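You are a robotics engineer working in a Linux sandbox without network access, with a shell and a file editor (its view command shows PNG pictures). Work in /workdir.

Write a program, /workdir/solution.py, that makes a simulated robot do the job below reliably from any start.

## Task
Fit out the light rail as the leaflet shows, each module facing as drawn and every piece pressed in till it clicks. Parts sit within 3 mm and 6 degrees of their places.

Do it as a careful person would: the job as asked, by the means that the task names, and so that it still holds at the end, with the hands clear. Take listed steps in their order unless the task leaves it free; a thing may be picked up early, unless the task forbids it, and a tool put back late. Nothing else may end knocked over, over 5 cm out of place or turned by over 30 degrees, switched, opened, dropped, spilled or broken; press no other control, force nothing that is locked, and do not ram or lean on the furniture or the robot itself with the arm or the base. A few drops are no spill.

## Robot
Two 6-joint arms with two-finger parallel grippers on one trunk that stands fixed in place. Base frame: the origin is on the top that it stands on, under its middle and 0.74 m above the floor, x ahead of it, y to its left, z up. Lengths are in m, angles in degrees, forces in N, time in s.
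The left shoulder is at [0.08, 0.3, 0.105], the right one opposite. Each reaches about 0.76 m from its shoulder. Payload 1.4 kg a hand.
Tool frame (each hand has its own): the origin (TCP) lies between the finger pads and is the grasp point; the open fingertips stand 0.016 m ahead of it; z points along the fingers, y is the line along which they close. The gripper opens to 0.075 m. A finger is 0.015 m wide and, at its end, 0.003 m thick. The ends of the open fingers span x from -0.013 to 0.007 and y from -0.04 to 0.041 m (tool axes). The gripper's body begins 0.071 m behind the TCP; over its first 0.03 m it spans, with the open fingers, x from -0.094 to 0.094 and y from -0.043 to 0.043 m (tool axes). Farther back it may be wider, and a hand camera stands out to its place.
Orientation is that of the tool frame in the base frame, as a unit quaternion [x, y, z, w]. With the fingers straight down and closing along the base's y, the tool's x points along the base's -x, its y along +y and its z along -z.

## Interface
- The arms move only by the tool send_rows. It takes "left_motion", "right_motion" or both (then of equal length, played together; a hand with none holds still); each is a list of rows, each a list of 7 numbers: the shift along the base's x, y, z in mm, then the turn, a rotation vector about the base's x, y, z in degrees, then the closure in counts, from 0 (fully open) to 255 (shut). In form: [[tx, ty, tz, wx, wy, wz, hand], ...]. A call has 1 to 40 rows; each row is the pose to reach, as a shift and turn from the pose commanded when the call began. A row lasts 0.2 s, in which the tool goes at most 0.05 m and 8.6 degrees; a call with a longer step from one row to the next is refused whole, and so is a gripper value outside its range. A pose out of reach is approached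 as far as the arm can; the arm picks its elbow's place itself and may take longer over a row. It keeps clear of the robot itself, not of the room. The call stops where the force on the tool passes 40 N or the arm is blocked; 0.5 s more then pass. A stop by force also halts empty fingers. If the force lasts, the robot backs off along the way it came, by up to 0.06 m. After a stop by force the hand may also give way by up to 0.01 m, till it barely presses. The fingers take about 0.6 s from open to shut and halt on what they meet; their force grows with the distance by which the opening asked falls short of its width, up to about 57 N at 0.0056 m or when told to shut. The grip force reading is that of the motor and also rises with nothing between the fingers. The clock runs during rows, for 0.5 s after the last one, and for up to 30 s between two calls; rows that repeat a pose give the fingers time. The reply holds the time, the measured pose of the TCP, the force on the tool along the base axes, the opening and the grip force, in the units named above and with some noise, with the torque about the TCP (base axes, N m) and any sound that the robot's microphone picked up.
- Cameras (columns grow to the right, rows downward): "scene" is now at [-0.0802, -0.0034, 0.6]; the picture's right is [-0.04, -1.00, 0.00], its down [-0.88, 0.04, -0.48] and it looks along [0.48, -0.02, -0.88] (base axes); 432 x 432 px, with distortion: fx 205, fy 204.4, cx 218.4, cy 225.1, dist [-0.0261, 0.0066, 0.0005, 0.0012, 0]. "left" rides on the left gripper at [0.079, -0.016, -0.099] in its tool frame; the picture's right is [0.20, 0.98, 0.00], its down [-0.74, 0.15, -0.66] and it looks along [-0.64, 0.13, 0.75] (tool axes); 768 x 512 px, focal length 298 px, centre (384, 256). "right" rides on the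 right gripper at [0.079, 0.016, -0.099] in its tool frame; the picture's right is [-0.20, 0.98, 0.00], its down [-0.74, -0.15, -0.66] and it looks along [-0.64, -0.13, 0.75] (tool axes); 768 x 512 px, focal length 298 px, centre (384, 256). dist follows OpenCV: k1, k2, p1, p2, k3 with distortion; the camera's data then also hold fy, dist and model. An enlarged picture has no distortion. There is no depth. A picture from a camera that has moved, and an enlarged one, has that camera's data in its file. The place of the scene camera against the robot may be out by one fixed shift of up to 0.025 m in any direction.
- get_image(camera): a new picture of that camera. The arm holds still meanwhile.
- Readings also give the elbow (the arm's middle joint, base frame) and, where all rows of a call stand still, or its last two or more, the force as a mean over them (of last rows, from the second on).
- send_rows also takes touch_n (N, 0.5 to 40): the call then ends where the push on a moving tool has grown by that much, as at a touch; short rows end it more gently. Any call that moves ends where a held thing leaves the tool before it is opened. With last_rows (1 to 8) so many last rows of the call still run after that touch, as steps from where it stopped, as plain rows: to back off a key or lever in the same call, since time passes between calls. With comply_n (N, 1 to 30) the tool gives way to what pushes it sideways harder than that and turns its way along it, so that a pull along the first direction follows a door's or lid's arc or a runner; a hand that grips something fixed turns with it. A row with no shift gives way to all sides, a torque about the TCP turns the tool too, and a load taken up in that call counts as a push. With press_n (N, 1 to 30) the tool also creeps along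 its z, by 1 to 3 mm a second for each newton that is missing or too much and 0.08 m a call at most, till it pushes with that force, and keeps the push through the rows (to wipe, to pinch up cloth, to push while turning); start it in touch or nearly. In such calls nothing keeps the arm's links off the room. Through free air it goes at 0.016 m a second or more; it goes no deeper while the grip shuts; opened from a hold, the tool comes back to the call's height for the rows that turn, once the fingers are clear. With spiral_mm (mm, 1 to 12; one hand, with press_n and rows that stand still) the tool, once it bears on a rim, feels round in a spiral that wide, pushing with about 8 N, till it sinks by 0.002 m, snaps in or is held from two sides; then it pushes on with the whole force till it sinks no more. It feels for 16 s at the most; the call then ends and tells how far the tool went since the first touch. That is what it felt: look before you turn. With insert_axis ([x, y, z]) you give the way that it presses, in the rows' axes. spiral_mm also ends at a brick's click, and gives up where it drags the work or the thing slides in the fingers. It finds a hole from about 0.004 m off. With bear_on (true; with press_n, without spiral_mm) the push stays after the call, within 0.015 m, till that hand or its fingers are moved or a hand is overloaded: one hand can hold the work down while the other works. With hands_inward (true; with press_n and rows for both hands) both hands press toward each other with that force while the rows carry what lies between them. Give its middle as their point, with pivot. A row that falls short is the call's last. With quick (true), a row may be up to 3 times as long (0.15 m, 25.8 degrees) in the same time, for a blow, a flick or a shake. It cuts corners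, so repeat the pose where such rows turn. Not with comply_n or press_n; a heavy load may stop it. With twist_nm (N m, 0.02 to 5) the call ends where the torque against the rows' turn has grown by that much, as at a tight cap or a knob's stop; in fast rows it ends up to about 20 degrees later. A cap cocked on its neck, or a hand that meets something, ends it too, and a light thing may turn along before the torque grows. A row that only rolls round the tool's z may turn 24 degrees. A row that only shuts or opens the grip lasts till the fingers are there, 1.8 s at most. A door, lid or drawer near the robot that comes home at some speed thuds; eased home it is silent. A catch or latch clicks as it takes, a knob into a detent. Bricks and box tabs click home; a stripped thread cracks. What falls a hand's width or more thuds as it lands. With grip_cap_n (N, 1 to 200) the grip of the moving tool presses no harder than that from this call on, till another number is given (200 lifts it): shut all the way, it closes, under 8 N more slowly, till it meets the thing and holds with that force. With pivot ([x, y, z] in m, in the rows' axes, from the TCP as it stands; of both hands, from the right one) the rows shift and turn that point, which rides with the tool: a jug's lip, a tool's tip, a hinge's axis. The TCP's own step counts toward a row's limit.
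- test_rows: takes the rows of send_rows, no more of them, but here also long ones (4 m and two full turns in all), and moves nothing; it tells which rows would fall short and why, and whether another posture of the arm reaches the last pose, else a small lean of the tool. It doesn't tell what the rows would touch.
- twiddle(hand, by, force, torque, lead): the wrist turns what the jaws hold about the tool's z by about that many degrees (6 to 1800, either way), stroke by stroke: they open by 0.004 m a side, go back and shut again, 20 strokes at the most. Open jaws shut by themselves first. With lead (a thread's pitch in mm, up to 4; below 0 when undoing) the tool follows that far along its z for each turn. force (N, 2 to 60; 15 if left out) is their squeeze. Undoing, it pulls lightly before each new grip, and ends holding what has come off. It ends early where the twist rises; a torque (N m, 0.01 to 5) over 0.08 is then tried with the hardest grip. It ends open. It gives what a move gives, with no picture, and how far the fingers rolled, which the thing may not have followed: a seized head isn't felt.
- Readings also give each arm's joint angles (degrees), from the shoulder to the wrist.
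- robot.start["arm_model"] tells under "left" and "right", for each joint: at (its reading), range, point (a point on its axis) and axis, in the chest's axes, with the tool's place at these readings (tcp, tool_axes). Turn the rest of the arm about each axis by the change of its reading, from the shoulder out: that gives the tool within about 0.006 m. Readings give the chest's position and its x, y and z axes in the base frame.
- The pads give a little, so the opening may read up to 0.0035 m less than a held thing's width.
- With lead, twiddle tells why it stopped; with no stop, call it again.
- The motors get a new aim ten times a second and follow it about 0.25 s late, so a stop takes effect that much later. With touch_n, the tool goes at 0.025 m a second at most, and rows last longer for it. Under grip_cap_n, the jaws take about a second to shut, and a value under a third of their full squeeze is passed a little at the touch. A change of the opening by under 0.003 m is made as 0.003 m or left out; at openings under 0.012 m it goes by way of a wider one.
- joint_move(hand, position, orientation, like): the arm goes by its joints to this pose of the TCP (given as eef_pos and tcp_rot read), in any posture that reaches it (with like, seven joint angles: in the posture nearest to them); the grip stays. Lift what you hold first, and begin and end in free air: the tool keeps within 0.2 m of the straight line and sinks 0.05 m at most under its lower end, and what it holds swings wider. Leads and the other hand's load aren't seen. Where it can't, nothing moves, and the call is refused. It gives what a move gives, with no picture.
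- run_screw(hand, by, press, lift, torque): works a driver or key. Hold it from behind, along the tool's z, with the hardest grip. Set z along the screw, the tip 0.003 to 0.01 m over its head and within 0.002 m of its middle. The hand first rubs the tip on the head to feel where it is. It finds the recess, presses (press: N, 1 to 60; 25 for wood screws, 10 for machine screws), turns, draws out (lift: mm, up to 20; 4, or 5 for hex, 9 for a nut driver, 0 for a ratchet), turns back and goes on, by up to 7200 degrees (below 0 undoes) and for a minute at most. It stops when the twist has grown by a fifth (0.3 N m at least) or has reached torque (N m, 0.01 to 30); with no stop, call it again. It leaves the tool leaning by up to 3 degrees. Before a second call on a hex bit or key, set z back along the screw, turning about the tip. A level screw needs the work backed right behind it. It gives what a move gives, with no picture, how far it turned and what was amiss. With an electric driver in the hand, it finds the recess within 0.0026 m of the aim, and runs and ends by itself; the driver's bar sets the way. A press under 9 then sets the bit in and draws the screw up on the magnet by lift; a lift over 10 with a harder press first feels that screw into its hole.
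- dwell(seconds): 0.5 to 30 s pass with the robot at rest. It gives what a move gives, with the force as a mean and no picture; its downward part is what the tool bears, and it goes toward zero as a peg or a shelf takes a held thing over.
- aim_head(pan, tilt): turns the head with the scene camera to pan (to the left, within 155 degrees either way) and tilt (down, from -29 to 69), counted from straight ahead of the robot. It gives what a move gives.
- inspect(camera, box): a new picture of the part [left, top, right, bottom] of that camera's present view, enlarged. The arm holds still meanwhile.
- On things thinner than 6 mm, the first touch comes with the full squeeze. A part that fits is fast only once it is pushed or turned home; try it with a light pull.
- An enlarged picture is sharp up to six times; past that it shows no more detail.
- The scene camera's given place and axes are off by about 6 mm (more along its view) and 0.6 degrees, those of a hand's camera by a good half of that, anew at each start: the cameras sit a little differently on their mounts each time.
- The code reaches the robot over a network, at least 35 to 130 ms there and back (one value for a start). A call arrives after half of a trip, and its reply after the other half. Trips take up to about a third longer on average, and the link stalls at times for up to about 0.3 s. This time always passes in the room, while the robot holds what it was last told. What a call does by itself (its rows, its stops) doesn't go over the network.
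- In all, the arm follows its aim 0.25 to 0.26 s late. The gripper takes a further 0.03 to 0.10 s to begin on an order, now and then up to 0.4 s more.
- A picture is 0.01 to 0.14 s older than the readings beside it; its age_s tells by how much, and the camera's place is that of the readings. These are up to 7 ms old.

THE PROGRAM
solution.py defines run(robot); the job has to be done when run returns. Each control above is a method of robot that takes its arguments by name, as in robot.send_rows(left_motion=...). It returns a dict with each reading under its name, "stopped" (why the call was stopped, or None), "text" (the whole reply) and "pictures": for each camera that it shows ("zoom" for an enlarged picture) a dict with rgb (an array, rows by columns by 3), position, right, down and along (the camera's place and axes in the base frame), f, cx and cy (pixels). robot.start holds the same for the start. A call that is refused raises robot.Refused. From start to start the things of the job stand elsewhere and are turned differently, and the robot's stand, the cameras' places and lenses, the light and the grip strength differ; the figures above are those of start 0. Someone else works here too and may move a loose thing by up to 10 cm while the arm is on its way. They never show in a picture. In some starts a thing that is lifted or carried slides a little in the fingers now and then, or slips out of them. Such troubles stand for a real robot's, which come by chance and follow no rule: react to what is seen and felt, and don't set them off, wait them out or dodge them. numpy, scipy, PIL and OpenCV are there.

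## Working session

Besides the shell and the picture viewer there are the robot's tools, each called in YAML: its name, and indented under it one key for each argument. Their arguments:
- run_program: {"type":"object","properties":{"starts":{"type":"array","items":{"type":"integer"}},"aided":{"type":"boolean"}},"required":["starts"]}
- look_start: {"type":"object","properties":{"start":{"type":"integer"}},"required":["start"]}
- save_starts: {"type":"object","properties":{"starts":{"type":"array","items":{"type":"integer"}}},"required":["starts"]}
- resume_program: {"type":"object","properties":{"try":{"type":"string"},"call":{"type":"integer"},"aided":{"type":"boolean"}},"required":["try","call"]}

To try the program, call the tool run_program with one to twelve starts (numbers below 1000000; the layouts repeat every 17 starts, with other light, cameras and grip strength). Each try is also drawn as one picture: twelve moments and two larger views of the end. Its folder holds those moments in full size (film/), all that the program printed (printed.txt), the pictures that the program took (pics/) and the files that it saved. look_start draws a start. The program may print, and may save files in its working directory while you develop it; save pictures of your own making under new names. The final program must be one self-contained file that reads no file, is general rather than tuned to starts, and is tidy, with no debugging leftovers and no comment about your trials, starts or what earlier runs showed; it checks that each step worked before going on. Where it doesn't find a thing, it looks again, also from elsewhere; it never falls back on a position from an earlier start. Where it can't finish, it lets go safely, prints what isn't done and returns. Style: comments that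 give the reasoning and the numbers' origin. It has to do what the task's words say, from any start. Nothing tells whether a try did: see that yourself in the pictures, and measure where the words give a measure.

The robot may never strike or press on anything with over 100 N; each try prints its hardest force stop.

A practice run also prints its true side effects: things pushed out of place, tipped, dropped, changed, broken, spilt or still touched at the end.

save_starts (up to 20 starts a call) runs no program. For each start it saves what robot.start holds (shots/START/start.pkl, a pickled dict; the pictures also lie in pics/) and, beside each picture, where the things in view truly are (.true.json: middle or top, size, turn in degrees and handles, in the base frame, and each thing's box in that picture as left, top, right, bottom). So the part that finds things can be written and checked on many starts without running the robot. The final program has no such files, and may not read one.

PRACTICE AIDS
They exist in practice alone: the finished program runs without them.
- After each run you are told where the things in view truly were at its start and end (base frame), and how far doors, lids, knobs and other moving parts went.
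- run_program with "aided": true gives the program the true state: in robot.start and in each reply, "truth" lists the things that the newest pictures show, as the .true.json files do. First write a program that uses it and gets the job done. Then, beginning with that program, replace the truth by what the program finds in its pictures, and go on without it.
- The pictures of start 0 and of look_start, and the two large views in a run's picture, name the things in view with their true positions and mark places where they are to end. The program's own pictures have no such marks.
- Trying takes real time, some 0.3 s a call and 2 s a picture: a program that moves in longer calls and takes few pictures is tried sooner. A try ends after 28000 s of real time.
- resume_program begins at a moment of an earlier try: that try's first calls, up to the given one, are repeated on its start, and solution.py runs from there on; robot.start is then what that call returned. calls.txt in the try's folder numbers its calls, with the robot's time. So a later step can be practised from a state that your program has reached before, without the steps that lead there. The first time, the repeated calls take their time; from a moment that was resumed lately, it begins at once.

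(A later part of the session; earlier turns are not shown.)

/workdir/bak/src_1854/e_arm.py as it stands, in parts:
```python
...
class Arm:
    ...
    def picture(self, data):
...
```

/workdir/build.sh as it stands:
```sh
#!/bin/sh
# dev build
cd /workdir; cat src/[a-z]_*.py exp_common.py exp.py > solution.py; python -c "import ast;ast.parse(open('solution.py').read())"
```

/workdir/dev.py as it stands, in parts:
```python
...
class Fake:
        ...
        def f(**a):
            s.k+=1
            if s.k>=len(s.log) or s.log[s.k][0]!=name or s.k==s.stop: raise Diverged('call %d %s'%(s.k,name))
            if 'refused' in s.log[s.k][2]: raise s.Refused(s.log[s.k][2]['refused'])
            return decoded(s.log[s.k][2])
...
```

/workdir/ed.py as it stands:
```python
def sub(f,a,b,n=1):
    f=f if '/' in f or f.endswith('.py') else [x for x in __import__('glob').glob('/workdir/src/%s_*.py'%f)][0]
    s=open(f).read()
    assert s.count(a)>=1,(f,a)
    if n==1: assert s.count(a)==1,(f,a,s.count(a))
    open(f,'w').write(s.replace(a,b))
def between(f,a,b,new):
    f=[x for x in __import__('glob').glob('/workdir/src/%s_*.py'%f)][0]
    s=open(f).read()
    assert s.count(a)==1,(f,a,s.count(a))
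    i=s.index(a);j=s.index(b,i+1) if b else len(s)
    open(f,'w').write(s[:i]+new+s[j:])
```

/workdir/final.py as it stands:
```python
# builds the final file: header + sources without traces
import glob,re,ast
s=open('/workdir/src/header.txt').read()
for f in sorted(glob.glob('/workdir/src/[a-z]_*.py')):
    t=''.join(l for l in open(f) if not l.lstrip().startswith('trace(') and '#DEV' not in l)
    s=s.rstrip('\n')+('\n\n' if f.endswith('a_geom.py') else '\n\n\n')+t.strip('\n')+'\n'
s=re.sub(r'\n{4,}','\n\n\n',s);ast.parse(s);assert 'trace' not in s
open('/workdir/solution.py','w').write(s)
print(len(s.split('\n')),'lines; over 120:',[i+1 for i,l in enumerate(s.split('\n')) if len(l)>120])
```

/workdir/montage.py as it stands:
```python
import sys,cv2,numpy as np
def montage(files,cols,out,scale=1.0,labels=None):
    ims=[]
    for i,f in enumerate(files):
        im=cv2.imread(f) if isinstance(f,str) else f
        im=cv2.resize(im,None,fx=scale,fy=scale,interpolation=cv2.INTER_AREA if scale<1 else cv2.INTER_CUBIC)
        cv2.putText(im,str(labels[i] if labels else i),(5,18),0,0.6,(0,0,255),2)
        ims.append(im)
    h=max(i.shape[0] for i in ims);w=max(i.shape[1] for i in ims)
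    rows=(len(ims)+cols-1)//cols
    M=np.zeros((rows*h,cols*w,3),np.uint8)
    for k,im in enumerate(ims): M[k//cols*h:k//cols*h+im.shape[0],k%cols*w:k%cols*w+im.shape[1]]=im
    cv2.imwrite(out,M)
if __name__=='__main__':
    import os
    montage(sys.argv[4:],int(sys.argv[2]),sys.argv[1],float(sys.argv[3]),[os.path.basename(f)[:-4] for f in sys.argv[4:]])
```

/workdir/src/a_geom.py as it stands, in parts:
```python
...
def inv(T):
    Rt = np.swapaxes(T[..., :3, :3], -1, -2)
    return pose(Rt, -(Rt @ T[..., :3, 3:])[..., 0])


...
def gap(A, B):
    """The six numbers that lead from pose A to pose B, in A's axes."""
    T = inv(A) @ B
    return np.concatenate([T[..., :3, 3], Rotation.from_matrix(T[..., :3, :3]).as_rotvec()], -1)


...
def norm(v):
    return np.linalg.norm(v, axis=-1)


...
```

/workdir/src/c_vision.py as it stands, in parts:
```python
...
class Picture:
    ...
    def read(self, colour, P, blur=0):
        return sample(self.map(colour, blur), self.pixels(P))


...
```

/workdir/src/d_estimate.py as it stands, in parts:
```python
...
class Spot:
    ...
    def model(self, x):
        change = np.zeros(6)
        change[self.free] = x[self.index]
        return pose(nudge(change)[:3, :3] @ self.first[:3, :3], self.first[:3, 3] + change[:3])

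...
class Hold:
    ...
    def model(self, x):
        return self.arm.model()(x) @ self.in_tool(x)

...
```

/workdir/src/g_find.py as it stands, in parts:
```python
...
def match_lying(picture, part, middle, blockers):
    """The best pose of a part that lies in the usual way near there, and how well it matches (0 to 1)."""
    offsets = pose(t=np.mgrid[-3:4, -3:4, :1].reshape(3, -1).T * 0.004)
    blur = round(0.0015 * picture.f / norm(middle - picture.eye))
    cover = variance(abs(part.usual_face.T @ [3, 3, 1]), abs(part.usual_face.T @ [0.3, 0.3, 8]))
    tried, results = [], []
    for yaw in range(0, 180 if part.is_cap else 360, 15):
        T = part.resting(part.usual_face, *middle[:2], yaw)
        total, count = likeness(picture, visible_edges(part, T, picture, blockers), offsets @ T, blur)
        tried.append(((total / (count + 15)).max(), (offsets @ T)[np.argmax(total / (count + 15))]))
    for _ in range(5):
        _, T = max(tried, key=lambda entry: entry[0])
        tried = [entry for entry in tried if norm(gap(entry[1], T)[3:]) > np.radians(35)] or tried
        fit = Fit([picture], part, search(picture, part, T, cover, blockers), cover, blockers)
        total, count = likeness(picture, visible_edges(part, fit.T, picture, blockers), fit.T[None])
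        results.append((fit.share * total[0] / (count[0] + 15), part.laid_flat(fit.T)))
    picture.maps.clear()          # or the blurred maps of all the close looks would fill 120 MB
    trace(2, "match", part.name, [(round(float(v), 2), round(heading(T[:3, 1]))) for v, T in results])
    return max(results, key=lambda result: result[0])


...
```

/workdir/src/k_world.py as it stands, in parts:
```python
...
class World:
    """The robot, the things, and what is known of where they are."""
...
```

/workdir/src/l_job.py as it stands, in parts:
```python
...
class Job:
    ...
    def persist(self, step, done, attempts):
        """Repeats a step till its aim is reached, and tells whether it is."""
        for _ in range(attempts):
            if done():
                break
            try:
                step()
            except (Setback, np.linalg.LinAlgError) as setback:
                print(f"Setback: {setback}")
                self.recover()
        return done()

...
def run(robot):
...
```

```bash
cd /workdir && python - <<'E'
from ed import *
sub('g','''    picture.maps.clear()          # or the blurred maps of all the close looks would fill 120 MB
''','')
sub('l','''            except (Setback, np.linalg.LinAlgError) as setback:
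''','''            except (Setback, ValueError) as setback:        # the latter from a fit with nothing to go by
''')
import numpy as np;print(issubclass(np.linalg.LinAlgError,ValueError))
E
python final.py && ./build.sh && rm -rf bak/src_r048 && cp -r src bak/src_r048; cat src/i_plan.py
```

```text
True
2359 lines; over 120: []
# ------------------------------------------------------------------ choosing grasps
# The wrist rolls only 118 degrees each way, the hand can tilt only so far before it meets the
# bench, and each arm reaches only part of it. So a part may have to be put down and taken anew:
# to turn it, to stand it up, to fetch it nearer or to pass it to the other arm.

PAD = 0.008           # the middle of the pads, ahead of the TCP
INSET = 0.004         # how far inside a part's edge that middle goes: the tips then clear the rail
SHALLOW = 0.001       # the same for a far part's corner: with the tilt that this allows, 1 cm more reach
SPARE = 0.016         # opening beyond a part's width
SEAT_SPARE = 0.008    # the same for letting go in the rail, beside which others may lie
HOVER = 0.05
# Costs are risks, on a scale where tilting the hand by a radian, or a joint at its limit, counts 1.
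STOP_COST = 2         # of putting the part down once more
UNCHECKED_COST = 0.3  # what the things near a spot usually add, till they have been checked


class Grasps:
    """All the ways to take a part: the tool's poses in its frame, and the widths held. If the part
    is in a hand, that grasp comes last."""

    def __init__(self, part):
        poses, costs, up = [], [], part.spot.T[2, :3]
        for k in range(3 if part.is_cap else 2):          # never across a module's button
            u, v, across = np.eye(3)[[k - 2, k - 1, k]]
            for out in (a * u + b * v for a in (-1, 0, 1) for b in (-1, 0, 1) if a or b):
                # A corner is a poorer hold than the middle of an edge. At the limit of reach it may
                # have to be taken by its very end, or askew, which the closing jaws put right.
                corner = norm(out) > 1
                ways = [(tilt, 0, INSET, 0.4 * corner) for tilt in range(-50, 51, 5)]
                if corner and out @ up > 0.9 and isinstance(part.spot, Spot):
                    ways += [(tilt, *way, 1.2) for tilt in (-7, -5, -3, 3, 5, 7)
                             for way in ((0, SHALLOW), (-8, INSET), (8, INSET))]
                for tilt, skew, inset, cost in ways:
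                    z, askew = turn(k, tilt) @ unit(-out), nudge(np.r_[0, 0, 0, np.radians(skew) * up])[:3, :3]
                    poses += [pose(askew @ np.c_[np.cross(y, z), y, z], out * (part.half - inset)) @ shift(z=-PAD)
                              for y in (across, -across)]
                    costs += [cost + 0.2 * (k != 1)] * 2
        if isinstance(part.spot, Hold):
            poses.append(inv(part.spot.in_tool()))
            costs.append(0.4)
        self.poses, self.costs = np.array(poses), np.array(costs)
        across, pads = abs(self.poses[:, :3, 1]).round(), apply(self.poses, [PAD * Z])[:, 0]
        self.widths = 2 * across @ part.half
        self.openings = np.minimum(self.widths + SPARE, FULL_OPENING)
        # To be pressed straight in, it has to be held across its width, at the middle of its top.
        self.seats = ((across[:, 1] == 1) & (abs(pads[:, 0]) < part.half[0] / 2) & (pads[:, 2] > 0)
                      & (-self.poses[:, 2, 2] > np.cos(np.radians(38))))
        if isinstance(part.spot, Hold) and part.spot.doubtful:       # the bench has to set it straight
            self.seats[-1] = False


def hover(T, straight_up=False):
    """The pose from which a tool pose is approached: half way between above and behind it."""
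    way = Z if straight_up else unit(Z - T[..., :3, 2])
    return pose(T[..., :3, :3], T[..., :3, 3] + HOVER * way)


def tightness(spare):
    """The cost of having so little room."""
    return np.where(spare > 0, 1.5 * ramp(spare, 0.01, 0) ** 2, np.inf)


def bench_costs(T):
    """What speaks against these tool poses anywhere on the bench: tilt, and nearness to its top."""
    hand = placed(T, padded_hand("left", 0.05))
    spare = np.where(abs(T[:, 2, 1]) < 0.6, (hand[..., 2] - hand[..., 3]).min(-1), 0)
    return tightness(spare - 0.002) + np.arccos(np.clip(-T[:, 2, 2], -1, 1)) ** 2


def reach_costs(arm, T, least, straight_up=False):
    """What speaks against them for an arm: joints near their limits, and a nearly straight elbow,
    with which a millimetre of reach is degrees of the joints and their play is hard to foresee."""
    q = inverse(arm.foot, T)
    left = np.minimum(arm.slack(q), arm.slack(inverse(arm.foot, hover(T, straight_up))))
    return np.where(left > least, ramp(left, 22, 0) ** 2 + 3 * ramp(q[..., 2], 55, 21) ** 2, np.inf)


class Move:
    """One carry: an arm takes the part by a grasp and brings it to its seat or to a pose."""

    def __init__(self, planner, column, goal, seats, cost):
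        a, g = divmod(column, len(planner.grasps.poses))
        self.part, self.arm = planner.part, planner.world.arms[a]
        self.grasp, self.width = planner.grasps.poses[g], planner.grasps.widths[g]
        self.opening, self.goal, self.seats, self.cost = planner.grasps.openings[g], goal, seats, cost


class Planner:
    """Costs are tables with a row for each arm and a column for each grasp."""

    def __init__(self, world, part, *ignored):
        self.world, self.part, self.grasps = world, part, Grasps(part)
        self.rooms = [Room(world, arm, part, *ignored) for arm in world.arms]

    def checked(self, T, least, allowed=True, seated=False):
        """The costs of having the tool at the poses T, one for each grasp, with all that is near.
        Every joint has to stay so many degrees from its limits."""
        table = np.tile(np.where(allowed, bench_costs(T), np.inf), (2, 1))
        openings = self.grasps.widths + SEAT_SPARE if seated else self.grasps.openings
        for side, tool in self.part.failures:
            off = gap(tool, T)
            table[list(SIDE).index(side)] += 1.6 * (norm(off[:, :3]) < 0.03) * ramp(norm(off[:, 3:]), 0.5, 0)
        for costs, room in zip(table, self.rooms):
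            k = costs < np.inf
            costs[k] += reach_costs(room.arm, T[k], least, seated) + 1.5 * room.blinded(T[k])
            for opening in set(openings):
                k = (costs < np.inf) & (openings == opening)
                if k.any():
                    low, high = T[k], hover(T[k], seated)
                    q = inverse(room.foot, np.vstack([low, low + (high - low) / 3, high]))
                    costs[k] += tightness(room.clearance(q, opening, bench=False).reshape(3, -1).min(0))
        return table

    def seat_costs(self):
        """A cap goes in either way round."""
        seat = self.world.rail.spot.T @ self.part.seat()
        self.seats = np.array([seat, seat @ pose(turn(2, 180))][:1 + self.part.is_cap])
        return np.array([self.checked(seat @ self.grasps.poses, 5, self.grasps.seats, True)
                         for seat in self.seats])

    def set_down(self, face):
        """For each grasp, the part's pose when it is let go to lie on this face, and the cost of
        its lean. Where the hand would meet the bench, the part stands on an edge and tips over
        by half the angle at most from which it would fall the other way."""
        part, G = self.part, self.grasps.poses
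        poses, costs = np.tile(part.resting(face, 0, 0, 0), (len(G), 1, 1)), np.full(len(G), np.inf)
        axis, leans = G[:, :3, 1] @ face.T, np.full(len(G), np.inf)
        tipping = np.degrees(np.arctan2(abs(np.cross(axis, Z) @ face) @ part.half, abs(face[2]) @ part.half))
        for lean in (24, -24, 16, -16, 8, -8, 0):
            R = Rotation.from_rotvec(lean * axis, degrees=True).as_matrix() @ face
            T = pose(R, np.outer(part.lowest(R), Z))
            cost = bench_costs(T @ G) + (abs(lean) / 16)
            k = (cost < costs) & (abs(axis[:, 2]) < 0.1) & (abs(lean) <= tipping / 2)
            poses[k], costs[k], leans[k] = T[k], cost[k], abs(lean) / 16
        return poses, costs, leans

    def free_spots(self):
        """Points of the bench, 6 cm apart, that are well within reach and have room for the part."""
        points = GRID[::12, ::12].reshape(-1, 3)
        points = points[on_grid(smoothed(self.world.bench, 0.14), points) > 0.95]
        reach = on_grid(REACH.astype(np.float32), points)
        points = points[(reach > 0.17) & (reach < 0.52) & (norm(points) > 0.13)]
        for T, half in self.rooms[0].boxes:
            points = points[box_distance(points + 0.02 * Z, T, half) > 0.055]
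        return points

    def take_costs(self):
        """Nothing is left to choose for a part that is in a hand."""
        spot = self.part.spot
        if isinstance(spot, Hold):
            table = np.full((2, len(self.grasps.poses)), np.inf)
            table[self.world.arms.index(spot.arm), -1] = 0
            return table
        return self.checked(spot.T @ self.grasps.poses, 1) + self.grasps.costs

    def plan(self):
        """The first move of the cheapest way to the part's seat, or None. If its top couldn't be
        seen where it lies, it has to go elsewhere first."""
        if not self.part.way_known:
            return self.aside()
        take, seating = self.take_costs(), self.seat_costs()
        direct = (take + seating).reshape(len(seating), -1)
        if direct.min() > 3.5 and take.min() < np.inf and seating.min() < np.inf:
            move = self.by_way_of_bench(take, seating.min(0))
            if move and move.cost < direct.min():
                return move
        seat, column = np.unravel_index(np.argmin(direct), direct.shape)
        return Move(self, column, self.seats[seat], True, direct.min()) if direct.min() < np.inf else None

    def aside(self):
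        """A move to a free spot of the bench, from which the part can be taken well; or None."""
        return self.by_way_of_bench(self.take_costs(), np.zeros((2, len(self.grasps.poses))))

    def stations(self):
        """All the ways to put the part down, and for each the costs of doing so and of taking it up
        again, by reach alone. Nothing is laid on its top, which would press a module's button."""
        grasps, points, up = self.grasps, self.free_spots(), self.part.spot.T[2, :3]
        faces = [UPRIGHT] + [face for face in (*ON_END, *ON_SIDE) if face[2] @ up > 0.4 or up[2] < -0.4]
        spots = flat(points[:, :1], points[:, 1:2], np.arange(0, 360, 30)).reshape(-1, 1, 4, 4)
        stations, puts, takes = [], [], []
        for face in faces:
            leaning, costs, leans = self.set_down(face)
            stations += [(spot[0], leaning, leans) for spot in spots]
            put = np.full((len(spots), 2, len(costs)), np.inf, np.float32)
            k = np.flatnonzero(costs < np.inf)
            for a, room in enumerate(self.rooms):
                near = np.flatnonzero(norm(spots[:, 0, :3, 3] - room.foot[:3, 3]) < 0.58)
                tools = spots[near] @ (leaning @ grasps.poses)[k]
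                put[near[:, None], a, k] = costs[k] + reach_costs(room.arm, tools, 7)
            puts.append(put + STOP_COST + UNCHECKED_COST)
            takes.append(put + np.where(leans == 0, grasps.costs + UNCHECKED_COST, np.inf))
        return stations, np.vstack(puts), np.vstack(takes)

    def by_way_of_bench(self, take, seating):
        """Value iteration over the stations, for up to four stops. Only the stations on the best way
        are checked against what is near, until that way holds up."""
        (stations, puts, takes), grasps, verified = self.stations(), self.grasps, set()
        columns = np.flatnonzero((takes < np.inf).any(0) | (take < np.inf))
        puts, takes = (table.reshape(len(stations), take.size)[:, columns] for table in (puts, takes))
        take, seating = take.ravel()[columns], seating.ravel()[columns]
        for _ in range(150 if puts.size else 0):
            holding, lying = [seating], []          # the costs still to come, by the number of stops
            for _ in range(4):
                lying.append((takes + holding[-1]).min(1))
                holding.append((puts + lying[-1][:, None]).min(0))
                if min((take + costs).min() for costs in holding[1:]) < 3 * len(holding):
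                    break
            stops = 1 + np.argmin([(take + costs).min() for costs in holding[1:]])
            first = g = np.argmin(take + holding[stops])
            cost, way = take[g] + holding[stops][g], []
            if cost == np.inf:
                return None
            for n in reversed(range(stops)):
                way.append(np.argmin(puts[:, g] + lying[n]))
                g = np.argmin(takes[way[-1]] + holding[n])
            if verified.issuperset(way):
                spot, leaning, _ = stations[way[0]]
                trace(2, "way", stops, len(verified), round(cost, 1))
                return Move(self, columns[first], spot @ leaning[columns[first] % len(leaning)], False, cost)
            for s in set(way) - verified:
                spot, leaning, leans = stations[s]
                put = self.checked(spot @ leaning @ grasps.poses, 7, leans < np.inf) + leans
                puts[s] = put.ravel()[columns] + STOP_COST
                takes[s] = (put + np.where(leans == 0, grasps.costs, np.inf)).ravel()[columns]
                verified.add(s)
        return None
```

run_program:
  starts: [150,151,152,153,155,156,162,171]
  aided: true

```text
start 150: the program ran to its end; ended at 747 s after 455 calls; force stops 1, the hardest at 40 N; side effects: none; picture: runs/048_start150/film.png
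truly, at the start (base frame, m): feed module middle [0.334, -0.127, 0.013], turned -106.0 degrees; green light module middle [0.107, 0.153, 0.016], turned 21.0 degrees; red light module middle [0.015, 0.655, 0.016], turned 158.0 degrees; white light module middle [0.354, 0.336, 0.016], turned 51.0 degrees; yellow light module middle [0.176, 0.465, 0.016], turned 17.0 degrees; purple light module middle [0.33, 0.528, 0.016], turned 150.0 degrees; end cap middle [0.341, 0.186, 0.011], turned -108.0 degrees; end cap middle [0.294, 0.05, 0.011], turned -156.0 degrees; light rail leaflet middle [0.552, 0.383, 0.133], turned -104.0 degrees
truly, at the end (base frame, m): feed module middle [0.235, 0.455, 0.021], turned -90.0 degrees; green light module middle [0.235, 0.393, 0.024], turned -90.0 degrees; red light module middle [0.235, 0.331, 0.024], turned -90.0 degrees; white light module middle [0.235, 0.269, 0.024], turned -90.0 degrees; yellow light module middle [0.235, 0.207, 0.024], turned -90.0 degrees; purple light module middle [0.235, 0.145, 0.024], turned -90.0 degrees; end cap middle [0.235, 0.101, 0.023], turned 90.0 degrees; light rail leaflet middle [0.552, 0.383, 0.133], turned -104.0 degrees
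DONE {'the right arm stopped: stopped in row 2 (righ': 1} real 439

start 151: the program ran to its end; ended at 867 s after 560 calls; force stops 0; side effects: none; picture: runs/048_start151/film.png
truly, at the start (base frame, m): feed module middle [0.225, -0.057, 0.013], turned -38.0 degrees; green light module middle [0.287, -0.203, 0.016], turned -2.0 degrees; red light module middle [0.269, 0.318, 0.016], turned -4.0 degrees; white light module middle [0.075, 0.097, 0.016], turned 74.0 degrees; yellow light module middle [0.577, 0.56, 0.016], turned -57.0 degrees; purple light module middle [0.324, 0.113, 0.016], turned 72.0 degrees; end cap middle [0.539, 0.401, 0.011], turned -67.0 degrees; end cap middle [0.516, 0.266, 0.011], turned -67.0 degrees; light rail leaflet middle [0.561, -0.025, 0.133], turned -145.0 degrees
truly, at the end (base frame, m): feed module middle [0.418, 0.297, 0.021], turned -135.0 degrees; green light module middle [0.373, 0.253, 0.024], turned -135.0 degrees; red light module middle [0.329, 0.209, 0.024], turned -135.0 degrees; white light module middle [0.286, 0.166, 0.024], turned -135.0 degrees; yellow light module middle [0.242, 0.122, 0.024], turned -135.0 degrees; purple light module middle [0.198, 0.078, 0.024], turned -135.0 degrees; end cap middle [0.167, 0.047, 0.023], turned 45.0 degrees; end cap middle [0.448, 0.328, 0.023], turned -135.0 degrees
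DONE {"the fingers didn't close on it": 1, "the green module isn't where it was": 1, 'the left arm stopped: stopped in row 5 (left ': 2} real 506

start 152: the program ran to its end; ended at 650 s after 435 calls; force stops 0; side effects: none; picture: runs/048_start152/film.png
truly, at the start (base frame, m): feed module middle [0.025, -0.123, 0.013], turned -70.0 degrees; green light module middle [0.308, 0.078, 0.016], turned 37.0 degrees; red light module middle [0.262, 0.282, 0.016], turned 54.0 degrees; white light module middle [0.477, 0.207, 0.016], turned -145.0 degrees; yellow light module middle [0.379, 0.371, 0.016], turned -148.0 degrees; purple light module middle [0.543, 0.289, 0.016], turned 89.0 degrees; end cap middle [0.48, 0.396, 0.011], turned 88.0 degrees; end cap middle [0.177, -0.017, 0.011], turned -55.0 degrees; light rail leaflet middle [0.529, -0.051, 0.133], turned -120.0 degrees
truly, at the end (base frame, m): feed module middle [0.417, 0.297, 0.021], turned -135.0 degrees; green light module middle [0.373, 0.253, 0.024], turned -135.0 degrees; red light module middle [0.329, 0.209, 0.024], turned -135.0 degrees; white light module middle [0.286, 0.166, 0.024], turned -135.0 degrees; yellow light module middle [0.242, 0.122, 0.024], turned -135.0 degrees; purple light module middle [0.198, 0.078, 0.024], turned -135.0 degrees; end cap middle [0.448, 0.328, 0.023], turned -135.0 degrees; end cap middle [0.167, 0.047, 0.023], turned 45.0 degrees
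DONE {} real 397

start 153: the program ran to its end; ended at 729 s after 487 calls; force stops 0; side effects: none; picture: runs/048_start153/film.png
truly, at the start (base frame, m): feed module middle [0.735, 0.383, 0.013], turned 100.0 degrees; green light module middle [0.541, 0.495, 0.016], turned -39.0 degrees; red light module middle [0.315, -0.045, 0.016], turned 165.0 degrees; white light module middle [0.284, 0.225, 0.016], turned 48.0 degrees; yellow light module middle [0.115, 0.045, 0.016], turned 155.0 degrees; purple light module middle [0.163, -0.184, 0.016], turned -179.0 degrees; end cap middle [0.24, 0.146, 0.011], turned 100.0 degrees; end cap middle [0.163, 0.184, 0.011], turned 19.0 degrees; light rail leaflet middle [0.266, 0.544, 0.133], turned 36.0 degrees
truly, at the end (base frame, m): feed module middle [0.29, 0.127, 0.021], turned 45.0 degrees; green light module middle [0.334, 0.171, 0.024], turned 45.0 degrees; red light module middle [0.378, 0.215, 0.024], turned 45.0 degrees; white light module middle [0.421, 0.259, 0.024], turned 45.0 degrees; yellow light module middle [0.465, 0.302, 0.024], turned 45.0 degrees; purple light module middle [0.509, 0.347, 0.024], turned 45.0 degrees; end cap middle [0.54, 0.377, 0.023], turned -135.0 degrees; end cap middle [0.259, 0.096, 0.023], turned 45.0 degrees; light rail leaflet middle [0.266, 0.544, 0.133], turned 36.0 degrees
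DONE {} real 438

start 155: the program ran to its end; ended at 657 s after 418 calls; force stops 0; side effects: none; picture: runs/048_start155/film.png
truly, at the start (base frame, m): feed module middle [0.229, -0.478, 0.013], turned -153.0 degrees; green light module middle [0.32, -0.471, 0.016], turned 71.0 degrees; red light module middle [0.362, 0.109, 0.016], turned 67.0 degrees; white light module middle [0.374, -0.58, 0.016], turned 20.0 degrees; yellow light module middle [0.14, 0.194, 0.016], turned 161.0 degrees; purple light module middle [0.322, 0.264, 0.016], turned -103.0 degrees; end cap middle [0.336, -0.162, 0.011], turned 106.0 degrees; end cap middle [0.137, -0.412, 0.011], turned 58.0 degrees; light rail leaflet middle [0.546, -0.245, 0.133], turned -88.0 degrees
truly, at the end (base frame, m): feed module middle [0.235, 0.005, 0.021], turned -90.0 degrees; green light module middle [0.235, -0.057, 0.024], turned -90.0 degrees; red light module middle [0.235, -0.119, 0.024], turned -90.0 degrees; white light module middle [0.235, -0.181, 0.024], turned -90.0 degrees; yellow light module middle [0.235, -0.243, 0.024], turned -90.0 degrees; purple light module middle [0.235, -0.305, 0.024], turned -90.0 degrees; end cap middle [0.235, 0.049, 0.023], turned -90.0 degrees; end cap middle [0.235, -0.349, 0.024], turned 90.0 degrees
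DONE {"the feed module isn't where it was": 1} real 403

start 156: the program ran to its end; ended at 667 s after 443 calls; force stops 0; side effects: none; picture: runs/048_start156/film.png
truly, at the start (base frame, m): feed module middle [0.221, -0.075, 0.013], turned 144.0 degrees; green light module middle [0.114, -0.143, 0.016], turned 109.0 degrees; red light module middle [0.523, 0.716, 0.016], turned 74.0 degrees; white light module middle [0.372, 0.04, 0.016], turned -74.0 degrees; yellow light module middle [0.532, 0.546, 0.016], turned -177.0 degrees; purple light module middle [0.329, 0.332, 0.016], turned -91.0 degrees; end cap middle [0.422, 0.15, 0.011], turned 101.0 degrees; end cap middle [0.178, 0.014, 0.011], turned -70.0 degrees; light rail leaflet middle [0.633, -0.029, 0.133], turned -130.0 degrees
truly, at the end (base frame, m): feed module middle [0.488, 0.368, 0.021], turned -135.0 degrees; green light module middle [0.444, 0.324, 0.024], turned -135.0 degrees; red light module middle [0.401, 0.28, 0.024], turned -135.0 degrees; white light module middle [0.357, 0.236, 0.024], turned -135.0 degrees; yellow light module middle [0.313, 0.192, 0.024], turned -135.0 degrees; purple light module middle [0.268, 0.148, 0.024], turned -135.0 degrees; end cap middle [0.237, 0.117, 0.024], turned -135.0 degrees; end cap middle [0.519, 0.398, 0.023], turned -135.0 degrees
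DONE {"it isn't seen in the fingers": 2} real 405

start 162: the program ran to its end; ended at 763 s after 516 calls; force stops 0; side effects: none; picture: runs/048_start162/film.png
truly, at the start (base frame, m): feed module middle [0.264, 0.038, 0.013], turned -30.0 degrees; green light module middle [0.337, -0.062, 0.016], turned 143.0 degrees; red light module middle [0.624, 0.449, 0.016], turned -159.0 degrees; white light module middle [0.056, 0.109, 0.016], turned 73.0 degrees; yellow light module middle [0.598, 0.669, 0.016], turned -44.0 degrees; purple light module middle [0.348, 0.328, 0.016], turned 144.0 degrees; end cap middle [0.425, 0.413, 0.011], turned -54.0 degrees; end cap middle [0.525, 0.278, 0.011], turned -93.0 degrees; light rail leaflet middle [0.645, 0.064, 0.133], turned -154.0 degrees
truly, at the end (base frame, m): feed module middle [0.488, 0.368, 0.021], turned -135.0 degrees; green light module middle [0.444, 0.323, 0.025], turned -135.0 degrees; red light module middle [0.4, 0.28, 0.024], turned -135.0 degrees; white light module middle [0.357, 0.236, 0.024], turned -135.0 degrees; yellow light module middle [0.313, 0.192, 0.024], turned -135.0 degrees; purple light module middle [0.269, 0.148, 0.024], turned -135.0 degrees; end cap middle [0.238, 0.117, 0.023], turned -135.0 degrees; end cap middle [0.519, 0.398, 0.023], turned -135.0 degrees
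DONE {'the left arm stopped: stopped in row 6 (left ': 2, "the second end cap isn't where it was": 1} real 484

start 171: the program ran to its end; ended at 983 s after 617 calls; force stops 0; side effects: none; picture: runs/048_start171/film.png
truly, at the start (base frame, m): feed module middle [0.698, 0.454, 0.013], turned 132.0 degrees; green light module middle [0.65, 0.261, 0.016], turned 127.0 degrees; red light module middle [0.123, -0.017, 0.016], turned 100.0 degrees; white light module middle [0.35, 0.262, 0.016], turned 165.0 degrees; yellow light module middle [0.367, -0.14, 0.016], turned 67.0 degrees; purple light module middle [0.251, -0.243, 0.016], turned 64.0 degrees; end cap middle [0.155, 0.079, 0.011], turned 67.0 degrees; end cap middle [0.325, 0.157, 0.011], turned 96.0 degrees; light rail leaflet middle [0.301, 0.507, 0.133], turned 52.0 degrees
truly, at the end (base frame, m): feed module middle [0.361, 0.057, 0.021], turned 45.0 degrees; green light module middle [0.405, 0.101, 0.024], turned 45.0 degrees; red light module middle [0.448, 0.144, 0.024], turned 45.0 degrees; white light module middle [0.492, 0.188, 0.024], turned 45.0 degrees; yellow light module middle [0.536, 0.232, 0.024], turned 45.0 degrees; purple light module middle [0.58, 0.276, 0.024], turned 45.0 degrees; end cap middle [0.33, 0.026, 0.023], turned -135.0 degrees; end cap middle [0.611, 0.307, 0.024], turned 44.0 degrees; light rail leaflet middle [0.311, 0.524, 0.133], turned 50.0 degrees
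DONE {'the left arm stopped: stopped in row 24 (left': 1, "the feed module isn't where it was": 1, 'the right arm stopped: stopped in row 6 (righ': 1, 'the left arm stopped: stopped in row 4 (left ': 1} real 562
```

```bash
cd /workdir && export OMP_NUM_THREADS=1 && python chk.py 048; for s in 150 151 156 162 171; do echo == $s; grep -B3 "^Setback" runs/048_start$s/log.txt | cut -c1-170 ; done
```

```text
048_start150 ok  mm 0.5 deg 0 snaps 8 
048_start151 ok  mm 0.7 deg 1 snaps 8 
048_start152 ok  mm 0.6 deg 0 snaps 8 
048_start153 ok  mm 0.9 deg 1 snaps 8 
048_start155 ok  mm 1.0 deg 0 snaps 8 
048_start156 ok  mm 1.3 deg 1 snaps 8 
048_start162 ok  mm 1.3 deg 1 snaps 8 
048_start171 ok  mm 1.0 deg 1 snaps 8 
== 150
== 151
take [1.39 1.23 0.6 ]
grip 0.0252 57.5
  @call 138
Setback: the fingers didn't close on it
--
sight green module False 0.28 33 moved [19.49 13.67 14.04 | -0.30 -2.53 0.71] sig [13.17 11.57 8.05 | 1.48 2.32 11.54]
  unseen green module 143
  @call 143
Setback: the green module isn't where it was
--
grip 0.0389 56.9
HELD True 0.6 [375.51 249.11  20.  ] 0
  @call 211
Setback: the left arm stopped: stopped in row 5 (left hand): the held thing left the tool; the commanded pose is now the measured one
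--
grip 0.0389 57.2
HELD True 0.9 [331.22 205.56  20.  ] 0
  @call 268
Setback: the left arm stopped: stopped in row 5 (left hand): the held thing left the tool; the commanded pose is now the measured one
== 156
sight red module False 0.48 13 moved [-24.02 0.51 7.33 | -1.10 8.42 -0.05] sig [10.11 0.83 10.11 | 0.69 28.37 0.70]
  unseen red module 148
  @call 148
Setback: it isn't seen in the fingers
--
sight second end cap False 1.0 7 moved [0.78 -0.32 -0.06 | 0.00 0.03 0.12] sig [10.09 0.95 10.09 | 0.72 0.69 0.70]
  unseen second end cap 396
  @call 396
Setback: it isn't seen in the fingers
== 162
take [-0.02 -0.18  0.08]
grip 0.0389 59.3
  @call 256
Setback: the left arm stopped: stopped in row 6 (left hand): the held thing left the tool; the commanded pose is now the measured one
--
grip 0.03 59.2
HELD False 8.0 [-50. 130.  11.] 15
  @call 350
Setback: the left arm stopped: stopped in row 6 (left hand): the held thing left the tool; the commanded pose is now the measured one
--
sight second end cap False 0.61 33 moved [-29.24 -1.80 -6.00 | 0.57 0.44 -2.97] sig [12.42 14.43 6.67 | 2.25 1.40 12.77]
  unseen second end cap 453
  @call 453
Setback: the second end cap isn't where it was
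== 171
hold [0.03 1.15 1.76 | -7.52 0.63 0.26]
HELD False 3.2 [250. 190.  13.] 41
  @call 89
Setback: the left arm stopped: stopped in row 24 (left hand): the held thing left the tool; the commanded pose is now the measured one
--
sight feed module False 0.25 35 moved [-2.23 1.08 6.12 | 3.78 -1.53 0.41] sig [11.33 11.91 11.57 | 11.48 2.01 1.26]
  unseen feed module 134
  @call 134
Setback: the feed module isn't where it was
--
grip 0.0389 53.2
HELD False 4.7 [ 310.   -170.     17.51] -44
  @call 521
Setback: the right arm stopped: stopped in row 6 (right hand): the held thing left the tool; the commanded pose is now the measured one
```

```bash
cd /workdir && export OMP_NUM_THREADS=1 && cat tr.py | head -12; python tr.py 048_start151 green 125 146 | cut -c1-150; sed -n '/== feed/,/== green/p' runs/048_start151/log.txt | cut -c1-170 | head -30; echo; python tr.py 048_start156 red 140 165 | cut -c1-150; echo;  python tr.py 048_start162 cap 440 455 | cut -c1-150
```

```text
# python tr.py RUN name from to : true poses of things over calls
import pickle,numpy as np,sys
f=open('/workdir/runs/%s/replay.pkl'%sys.argv[1],'rb');n=-1;last=None
while True:
    try: name,a,r=pickle.load(f)
    except EOFError: break
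    n+='refused' not in r
    if int(sys.argv[3])<=n<=int(sys.argv[4]):
        side=next((k[:-7] for k in a if k.endswith('_motion')),None)
        T=[(t['centre'],t['yaw'],t.get('tilt')) for t in r.get('truth',[]) if t['name'].startswith(sys.argv[2])]
        if side or T!=last: print(n,name[:4],(r.get('stopped') or '')[:50],side and (r[side+'_ft_force'],r[side+'_gripper_width']),T if T!=last else '','SNAP' if 'snap' in r.get('text','') else '')
        last=T
125 send  ([-1.7, 5.2, -1.1], 0.0481) [([0.287, -0.203, 0.016], -2.0, 0)] 
128 send  ([1.0, 0.8, 3.9], 0.0481)  
129 send  ([2.4, 0.6, -0.5], 0.056) [([0.315, -0.18, 0.016], 5.0, 0)] 
130 get_  None [([0.327, -0.17, 0.016], 4.0, 0)] 
131 send  ([-3.8, -2.8, -0.8], 0.056) [([0.341, -0.16, 0.016], 4.0, 0)] 
133 send  ([-0.7, -2.6, 0.6], 0.056) [([0.356, -0.144, 0.024], 4.0, 62)] 
135 send  ([0.1, 0.0, 1.4], 0.056) [([0.357, -0.138, 0.021], 9.0, 88)] 
137 send  ([-0.4, -0.1, 1.7], 0.0252) [([0.361, -0.153, 0.021], 5.0, 89)] 
138 send  ([-0.2, -0.6, 0.5], 0.056) [([0.36, -0.152, 0.02], 5.0, 90)] 
139 send  ([-0.8, -0.7, 0.5], 0.056)  
140 send  ([0.1, -0.3, -0.9], 0.056)  
141 send  ([-0.2, -0.4, -2.2], 0.0742)  
142 send  ([-0.2, -1.0, 1.0], 0.0742)  
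144 send  ([-0.3, 0.6, -2.5], 0.0742)  
== feed module True call 124 clock 206 real 139
ways [94 50 50 -2] 0.76 0.18
PLAN green module right False 2.8 tilt 15 15 elbow [131. 128.] spare [10. 30.]
sight green module False 0.08 10 moved [6.50 -0.46 3.02 | -0.04 -0.76 0.10] sig [4.59 4.32 2.84 | 0.79 0.83 1.73]
sight green module False 0.19 24 moved [4.49 27.19 0.65 | 0.30 -0.88 5.79] sig [9.65 9.52 2.84 | 0.79 0.83 11.44]
sight green module False 0.02 2 moved [-0.77 0.48 -0.10 | -0.08 -0.01 0.12] sig [1.89 1.91 1.74 | 0.93 0.71 0.69]
sight green module False 0.04 5 moved [-0.74 0.48 -0.90 | -0.23 0.21 -0.02] sig [1.77 1.84 1.61 | 0.78 0.61 0.64]
sight green module False 0.16 18 moved [15.54 9.86 4.15 | 0.29 0.23 -1.08] sig [8.67 8.68 1.61 | 0.78 0.61 11.33]
sight green module False 0.24 24 moved [4.67 14.16 17.32 | 1.20 -0.50 -0.64] sig [12.22 11.44 7.80 | 1.51 1.96 11.44]
  unseen green module 134
take [-0.31  2.99  1.82]
sight green module False 0.0 0 moved [0.10 0.05 0.10 | -0.02 -0.01 0.02] sig [1.93 2.10 1.72 | 0.80 0.63 0.68]
sight green module False 0.16 15 moved [18.00 20.90 2.18 | 1.05 -0.11 -1.69] sig [8.70 8.74 1.72 | 0.80 0.63 11.33]
sight green module False 0.34 27 moved [-7.05 25.91 27.41 | 2.34 4.59 2.15] sig [12.23 11.48 7.82 | 1.52 1.96 11.44]
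  unseen green module 136
take [1.39 1.23 0.6 ]
grip 0.0252 57.5
  @call 138
Setback: the fingers didn't close on it
PLAN green module right False 3.3 tilt -25 -25 elbow [124. 128.] spare [11. 37.]
sight green module False 0.12 14 moved [-1.69 -0.26 -3.45 | -0.01 0.48 1.21] sig [3.94 3.91 3.32 | 0.96 1.16 1.66]
sight green module False 0.16 19 moved [-10.81 -0.44 -5.08 | -0.21 -0.23 1.51] sig [9.35 9.34 3.32 | 0.96 1.16 11.43]
sight green module False 0.28 33 moved [19.49 13.67 14.04 | -0.30 -2.53 0.71] sig [13.17 11.57 8.05 | 1.48 2.32 11.54]
  unseen green module 143
  @call 143
Setback: the green module isn't where it was
  unseen rail 148
  unseen rail 154
examine green module [ 0.36 -0.16  0.01] [(np.float64(0.97), 72, array([ 354.17, -160.41,   19.96]), 90), (np.float64(0.82), 49, array([ 358.83, -158.27,   20.53]), 96)]
fallen True [0.00 0.04 0.00 | -0.30 -0.00 0.36]

140 get_  None [([0.523, 0.716, 0.016], 74.0, 0)] 
141 send  ([1.8, 1.6, 0.8], 0.0559)  
143 send  ([-1.6, -2.1, 0.2], 0.0559)  
145 send  ([-1.4, -1.3, 0.2], 0.0401) [([0.524, 0.716, 0.016], 75.0, 0)] 
146 send  ([1.2, 1.5, -1.0], 0.0401) [([0.515, 0.704, 0.058], 76.0, 1)] 
149 send  ([5.0, -0.9, 0.4], 0.0401) [([0.513, 0.148, 0.105], -46.0, 21)] 
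150 send  ([0.4, -0.3, 1.8], 0.0401) [([0.147, -0.047, 0.07], -139.0, 1)] 
152 send  ([1.1, 0.0, 0.4], 0.0401) [([0.132, -0.056, 0.027], -139.0, 0)] 
153 send  ([-0.5, 0.4, 0.6], 0.0401) [([0.131, -0.058, 0.017], -139.0, 1)] 
154 send  ([-2.2, 0.9, -0.8], 0.0401) [([0.13, -0.057, 0.017], -139.0, 0)] 
155 send  ([0.0, -0.2, 0.2], 0.0561) [([0.13, -0.057, 0.016], -139.0, 0)] 
156 send  ([-1.4, 1.2, -2.3], 0.0561)  
158 send  ([-1.8, 2.2, -2.0], 0.0561)  
159 send  ([0.0, 0.6, 0.8], 0.0561)  
161 send  ([-0.1, 0.2, 0.5], 0.0561)  
163 send  ([-1.2, 0.8, 1.7], 0.0561)  
165 send  ([1.0, -0.7, 0.6], 0.0561)  

440 send  ([-0.7, -0.3, 0.5], 0.056) [] 
442 send  ([0.8, -1.4, 2.0], 0.0389)  
443 send  ([-0.9, -0.3, -1.2], 0.0389)  
445 send  ([1.2, 1.3, -0.6], 0.0389)  
446 send  ([0.5, 1.6, -0.7], 0.0389)  
448 send  ([-0.4, 1.4, 0.2], 0.0389)  
449 send  ([0.6, 0.3, 0.5], 0.0389)  
450 send  ([-0.4, -0.8, -0.9], 0.0389)  
451 send  ([1.0, 1.6, 0.1], 0.056)  
452 send  ([0.8, 0.1, -1.5], 0.056)  
454 send  ([0.2, 0.2, -1.3], 0.056)  
```

```bash
cd /workdir && export OMP_NUM_THREADS=1 && cat > takestat.py <<'E'
# replays runs; prints for each look of a take: stage, result, shift of the part's spot
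exec(open('/workdir/dev.py').read())
import inspect as I
LEVEL=0;tilt=lambda T:0
old=World.sight
def s(self,picture,thing,**o):
    st=[f.function for f in I.stack(0)[1:4]]
    if 'take' in st[:2] and isinstance(thing.spot,Spot):
        ln=[f.lineno for f in I.stack(0)[1:4] if f.function=='take'][0]
        b=thing.spot.T;rel=inv(picture.model(self.estimate.x))@b;r=old(self,picture,thing,**o)
        g=gap(b,thing.spot.T);h=gap(rel,inv(picture.model(self.estimate.x))@thing.spot.T)
        print('T',run_,fake.k,ln,thing.name.split()[0],r,round(norm(g[:3])*1000,1),round(np.degrees(norm(g[3:])),1),round(norm(h[:3])*1000,1),flush=True)
        return r
    return old(self,picture,thing,**o)
World.sight=s
for d in sys.argv[1:]:
    run_=d.split('/')[-1];fake=Fake(d)
    try: run(fake)
    except Diverged as e: print('div',run_,e)
E
python takestat.py runs/047_start14[0-46-9] runs/047_start154 > /tmp/ts1.txt 2>&1 &
python takestat.py runs/048_start* > /tmp/ts2.txt 2>&1; wait; grep -h div /tmp/ts?.txt; grep -hc '^T' /tmp/ts?.txt
```

```text
461
398
```

```bash
cd /workdir && cat /tmp/ts?.txt | grep '^T' > /tmp/ts.txt; python - <<'E'
import numpy as np
R=[l.split() for l in open('/tmp/ts.txt')]
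for ln in sorted({r[3] for r in R}):
    S=[r for r in R if r[3]==ln];d=np.array([float(r[6]) for r in S]);a=np.array([float(r[7]) for r in S]);h=np.array([float(r[8]) for r in S])
    print(ln,len(S),{k:sum(r[5]==k for r in S) for k in('True','False','None')},'mm',np.percentile(d,[50,90,99,100]).round(1),'deg',np.percentile(a,[50,90,99,100]).round(1),'rel',np.percentile(h,[50,90,99,100]).round(1))
    for r in S:
        if r[5]!='True' or float(r[6])>5 or float(r[7])>5: print('   ',*r[1:])
E
grep -c "unseen .* module\|unseen .* cap" runs/04[3-8]_*/log.txt | awk -F: '$2>0' | wc -l; grep -A1 "unseen .* module\|unseen .* cap" runs/04[1-8]_*/log.txt | grep -B1 "take \[" | grep unseen | cut -c1-120
```

```text
128 246 {'True': 244, 'False': 2, 'None': 0} mm [ 0.6  1.5  3.1 30.8] deg [0.2 0.4 0.8 5.2] rel [ 2.2  4.2  8.2 43.9]
    047_start146 145 128 green False 0.0 0.0 0.0
    048_start151 130 128 green True 30.8 5.2 43.9
    048_start151 143 128 green False 0.0 0.0 0.0
134 244 {'True': 242, 'False': 2, 'None': 0} mm [ 0.2  0.5  1.1 29.1] deg [0.  0.2 0.3 1.2] rel [ 0.7  1.9  3.6 26.8]
    047_start149 70 134 feed False 0.0 0.0 0.0
    048_start151 132 134 green True 29.1 0.4 26.8
    048_start171 134 134 feed False 0.0 0.0 0.0
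137 369 {'True': 360, 'False': 7, 'None': 2} mm [ 0.1  0.3  1.8 14.9] deg [0.  0.1 0.3 0.8] rel [ 0.5  1.7  3.1 15.8]
    047_start142 367 137 second False 0.0 0.0 0.0
    047_start154 85 137 feed False 0.0 0.0 0.0
    047_start154 134 137 green False 0.0 0.0 0.0
    048_start151 134 137 green False 0.0 0.0 0.0
    048_start151 136 137 green False 0.0 0.0 0.0
    048_start162 437 137 second True 14.9 0.3 15.8
    048_start171 107 137 feed None 0.0 0.0 0.0
    048_start171 109 137 feed False 0.0 0.0 0.0
    048_start171 111 137 feed False 0.0 0.0 0.0
    048_start171 113 137 feed None 0.0 0.0 0.0
    048_start171 544 137 second True 6.9 0.2 0.9
24
runs/041_start86/log.txt:  unseen green module 163
runs/041_start86/log.txt:  unseen green module 165
runs/041_start86/log.txt:  unseen green module 167
runs/041_start86/log.txt:  unseen second end cap 465
runs/041_start86/log.txt:  unseen second end cap 467
runs/042_start108/log.txt:  unseen second end cap 389
runs/043_start120/log.txt:  unseen green module 131
runs/044_start125/log.txt:  unseen first end cap 297
runs/046_start137/log.txt:  unseen green module 155
runs/046_start137/log.txt:  unseen green module 157
runs/047_start142/log.txt:  unseen second end cap 367
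runs/047_start154/log.txt:  unseen feed module 85
runs/047_start154/log.txt:  unseen green module 134
runs/048_start151/log.txt:  unseen green module 134
runs/048_start151/log.txt:  unseen green module 136
runs/048_start171/log.txt:  unseen feed module 107
runs/048_start171/log.txt:  unseen feed module 109
runs/048_start171/log.txt:  unseen feed module 111
runs/048_start171/log.txt:  unseen feed module 113
```

```bash
cd /workdir && export OMP_NUM_THREADS=1 && python tr.py 048_start162 end 428 456 | cut -c1-170; sed -n '/== first/,/isn.t where/p' runs/048_start162/log.txt | cut -c1-150; python tr.py 047_start149 feed 62 75 | cut -c1-150;  python tr.py 048_start171 feed 126 137 | cut -c1-150
```

```text
428 get_  None [([0.425, 0.413, 0.011], -54.0, 90), ([0.519, 0.398, 0.023], -135.0, 0)] 
430 send  ([1.1, -0.2, -0.6], 0.056)  
431 send  ([1.0, 1.8, 0.5], 0.056)  
432 send  ([1.7, 0.4, -0.2], 0.056)  
434 send  ([0.1, 1.4, 0.3], 0.056)  
436 send  ([0.1, 0.1, 1.1], 0.056)  
438 send  ([0.5, -0.9, 1.1], 0.056)  
440 send  ([-0.7, -0.3, 0.5], 0.056)  
442 send  ([0.8, -1.4, 2.0], 0.0389) [([0.425, 0.414, 0.011], -76.0, 90), ([0.519, 0.398, 0.023], -135.0, 0)] 
443 send  ([-0.9, -0.3, -1.2], 0.0389) [([0.415, 0.43, 0.055], -22.0, 90), ([0.519, 0.398, 0.023], -135.0, 0)] 
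445 send  ([1.2, 1.3, -0.6], 0.0389) [([0.31, 0.336, 0.083], 87.0, 34), ([0.519, 0.398, 0.023], -135.0, 0)] 
446 send  ([0.5, 1.6, -0.7], 0.0389) [([0.305, 0.325, 0.077], 120.0, 10), ([0.519, 0.398, 0.023], -135.0, 0)] 
448 send  ([-0.4, 1.4, 0.2], 0.0389) [([0.31, 0.312, 0.033], 120.0, 10), ([0.519, 0.398, 0.023], -135.0, 0)] 
449 send  ([0.6, 0.3, 0.5], 0.0389) [([0.311, 0.311, 0.025], 120.0, 10), ([0.519, 0.398, 0.023], -135.0, 0)] 
450 send  ([-0.4, -0.8, -0.9], 0.0389) [([0.311, 0.312, 0.025], 120.0, 10), ([0.519, 0.398, 0.023], -135.0, 0)] 
451 send  ([1.0, 1.6, 0.1], 0.056) [([0.297, 0.331, 0.011], 117.0, 90), ([0.519, 0.398, 0.023], -135.0, 0)] 
452 send  ([0.8, 0.1, -1.5], 0.056)  
454 send  ([0.2, 0.2, -1.3], 0.056)  
== first end cap True call 426 clock 628 real 408
ribs 0.45 0.17 0.8 0.6 0.19
PLAN second end cap left False 4.3 tilt 45 -37 elbow [104. 139.] spare [41. 47.]
sight second end cap True 0.65 22 moved [0.74 -0.76 -2.51 | -0.86 -0.19 0.21] sig [1.51 1.57 2.04 | 1.03 0.65 0.66]
take [-9.95 13.15  3.54]
take [ 0.82 -2.33  2.26]
take [ 1.59 -0.16  0.61]
grip 0.0389 59.2
  unseen second end cap 444
HELD False 3.0 [310.   310.    16.65] -37
put -3.706167584062593 [-1.03 0.63 -3.71 | 0.00 0.00 0.00]
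sight second end cap False 0.46 25 moved [-20.23 -2.95 -7.37 | -0.55 0.40 -1.05] sig [7.04 7.41 2.67 | 0.90 0.80 5.73]
sight second end cap False 0.56 30 moved [-28.92 -1.67 -4.57 | -0.08 -0.32 -2.36] sig [11.02 11.26 2.67 | 0.90 0.80 12.68]
sight second end cap False 0.61 33 moved [-29.24 -1.80 -6.00 | 0.57 0.44 -2.97] sig [12.42 14.43 6.67 | 2.25 1.40 12.77]
  unseen second end cap 453
  @call 453
Setback: the second end cap isn't where it was
62 insp  None [([0.106, 0.027, 0.013], 47.0, 0)] 
63 send  ([-0.2, 1.1, -0.2], 0.075)  
66 send  ([-1.3, 1.0, -1.0], 0.056)  
67 send  ([1.0, -1.8, 1.0], 0.056)  
69 send  ([0.2, 1.3, 0.5], 0.056) [([0.165, 0.095, 0.013], 47.0, 0)] 
71 send  ([0.1, 0.5, 0.2], 0.056)  
72 send  ([-1.2, 0.0, -1.3], 0.056)  
73 send  ([-1.2, -1.3, -1.6], 0.056)  
74 send  ([-0.4, -1.5, -2.6], 0.056)  
126 send  ([-1.5, -1.9, 1.4], 0.056) [([0.249, 0.009, 0.029], 120.0, 90)] 
129 send  ([0.3, -0.6, -2.6], 0.0554)  
130 send  ([0.6, 0.4, -1.1], 0.056)  
131 send  ([1.6, -0.7, -0.1], 0.0554)  
133 send  ([0.3, 0.4, 1.2], 0.0554)  
135 send  ([-0.3, -0.5, -0.1], 0.0554)  
136 send  ([0.1, 0.1, -1.3], 0.0554)  
137 send  ([1.0, -1.5, -2.1], 0.0554)  
```

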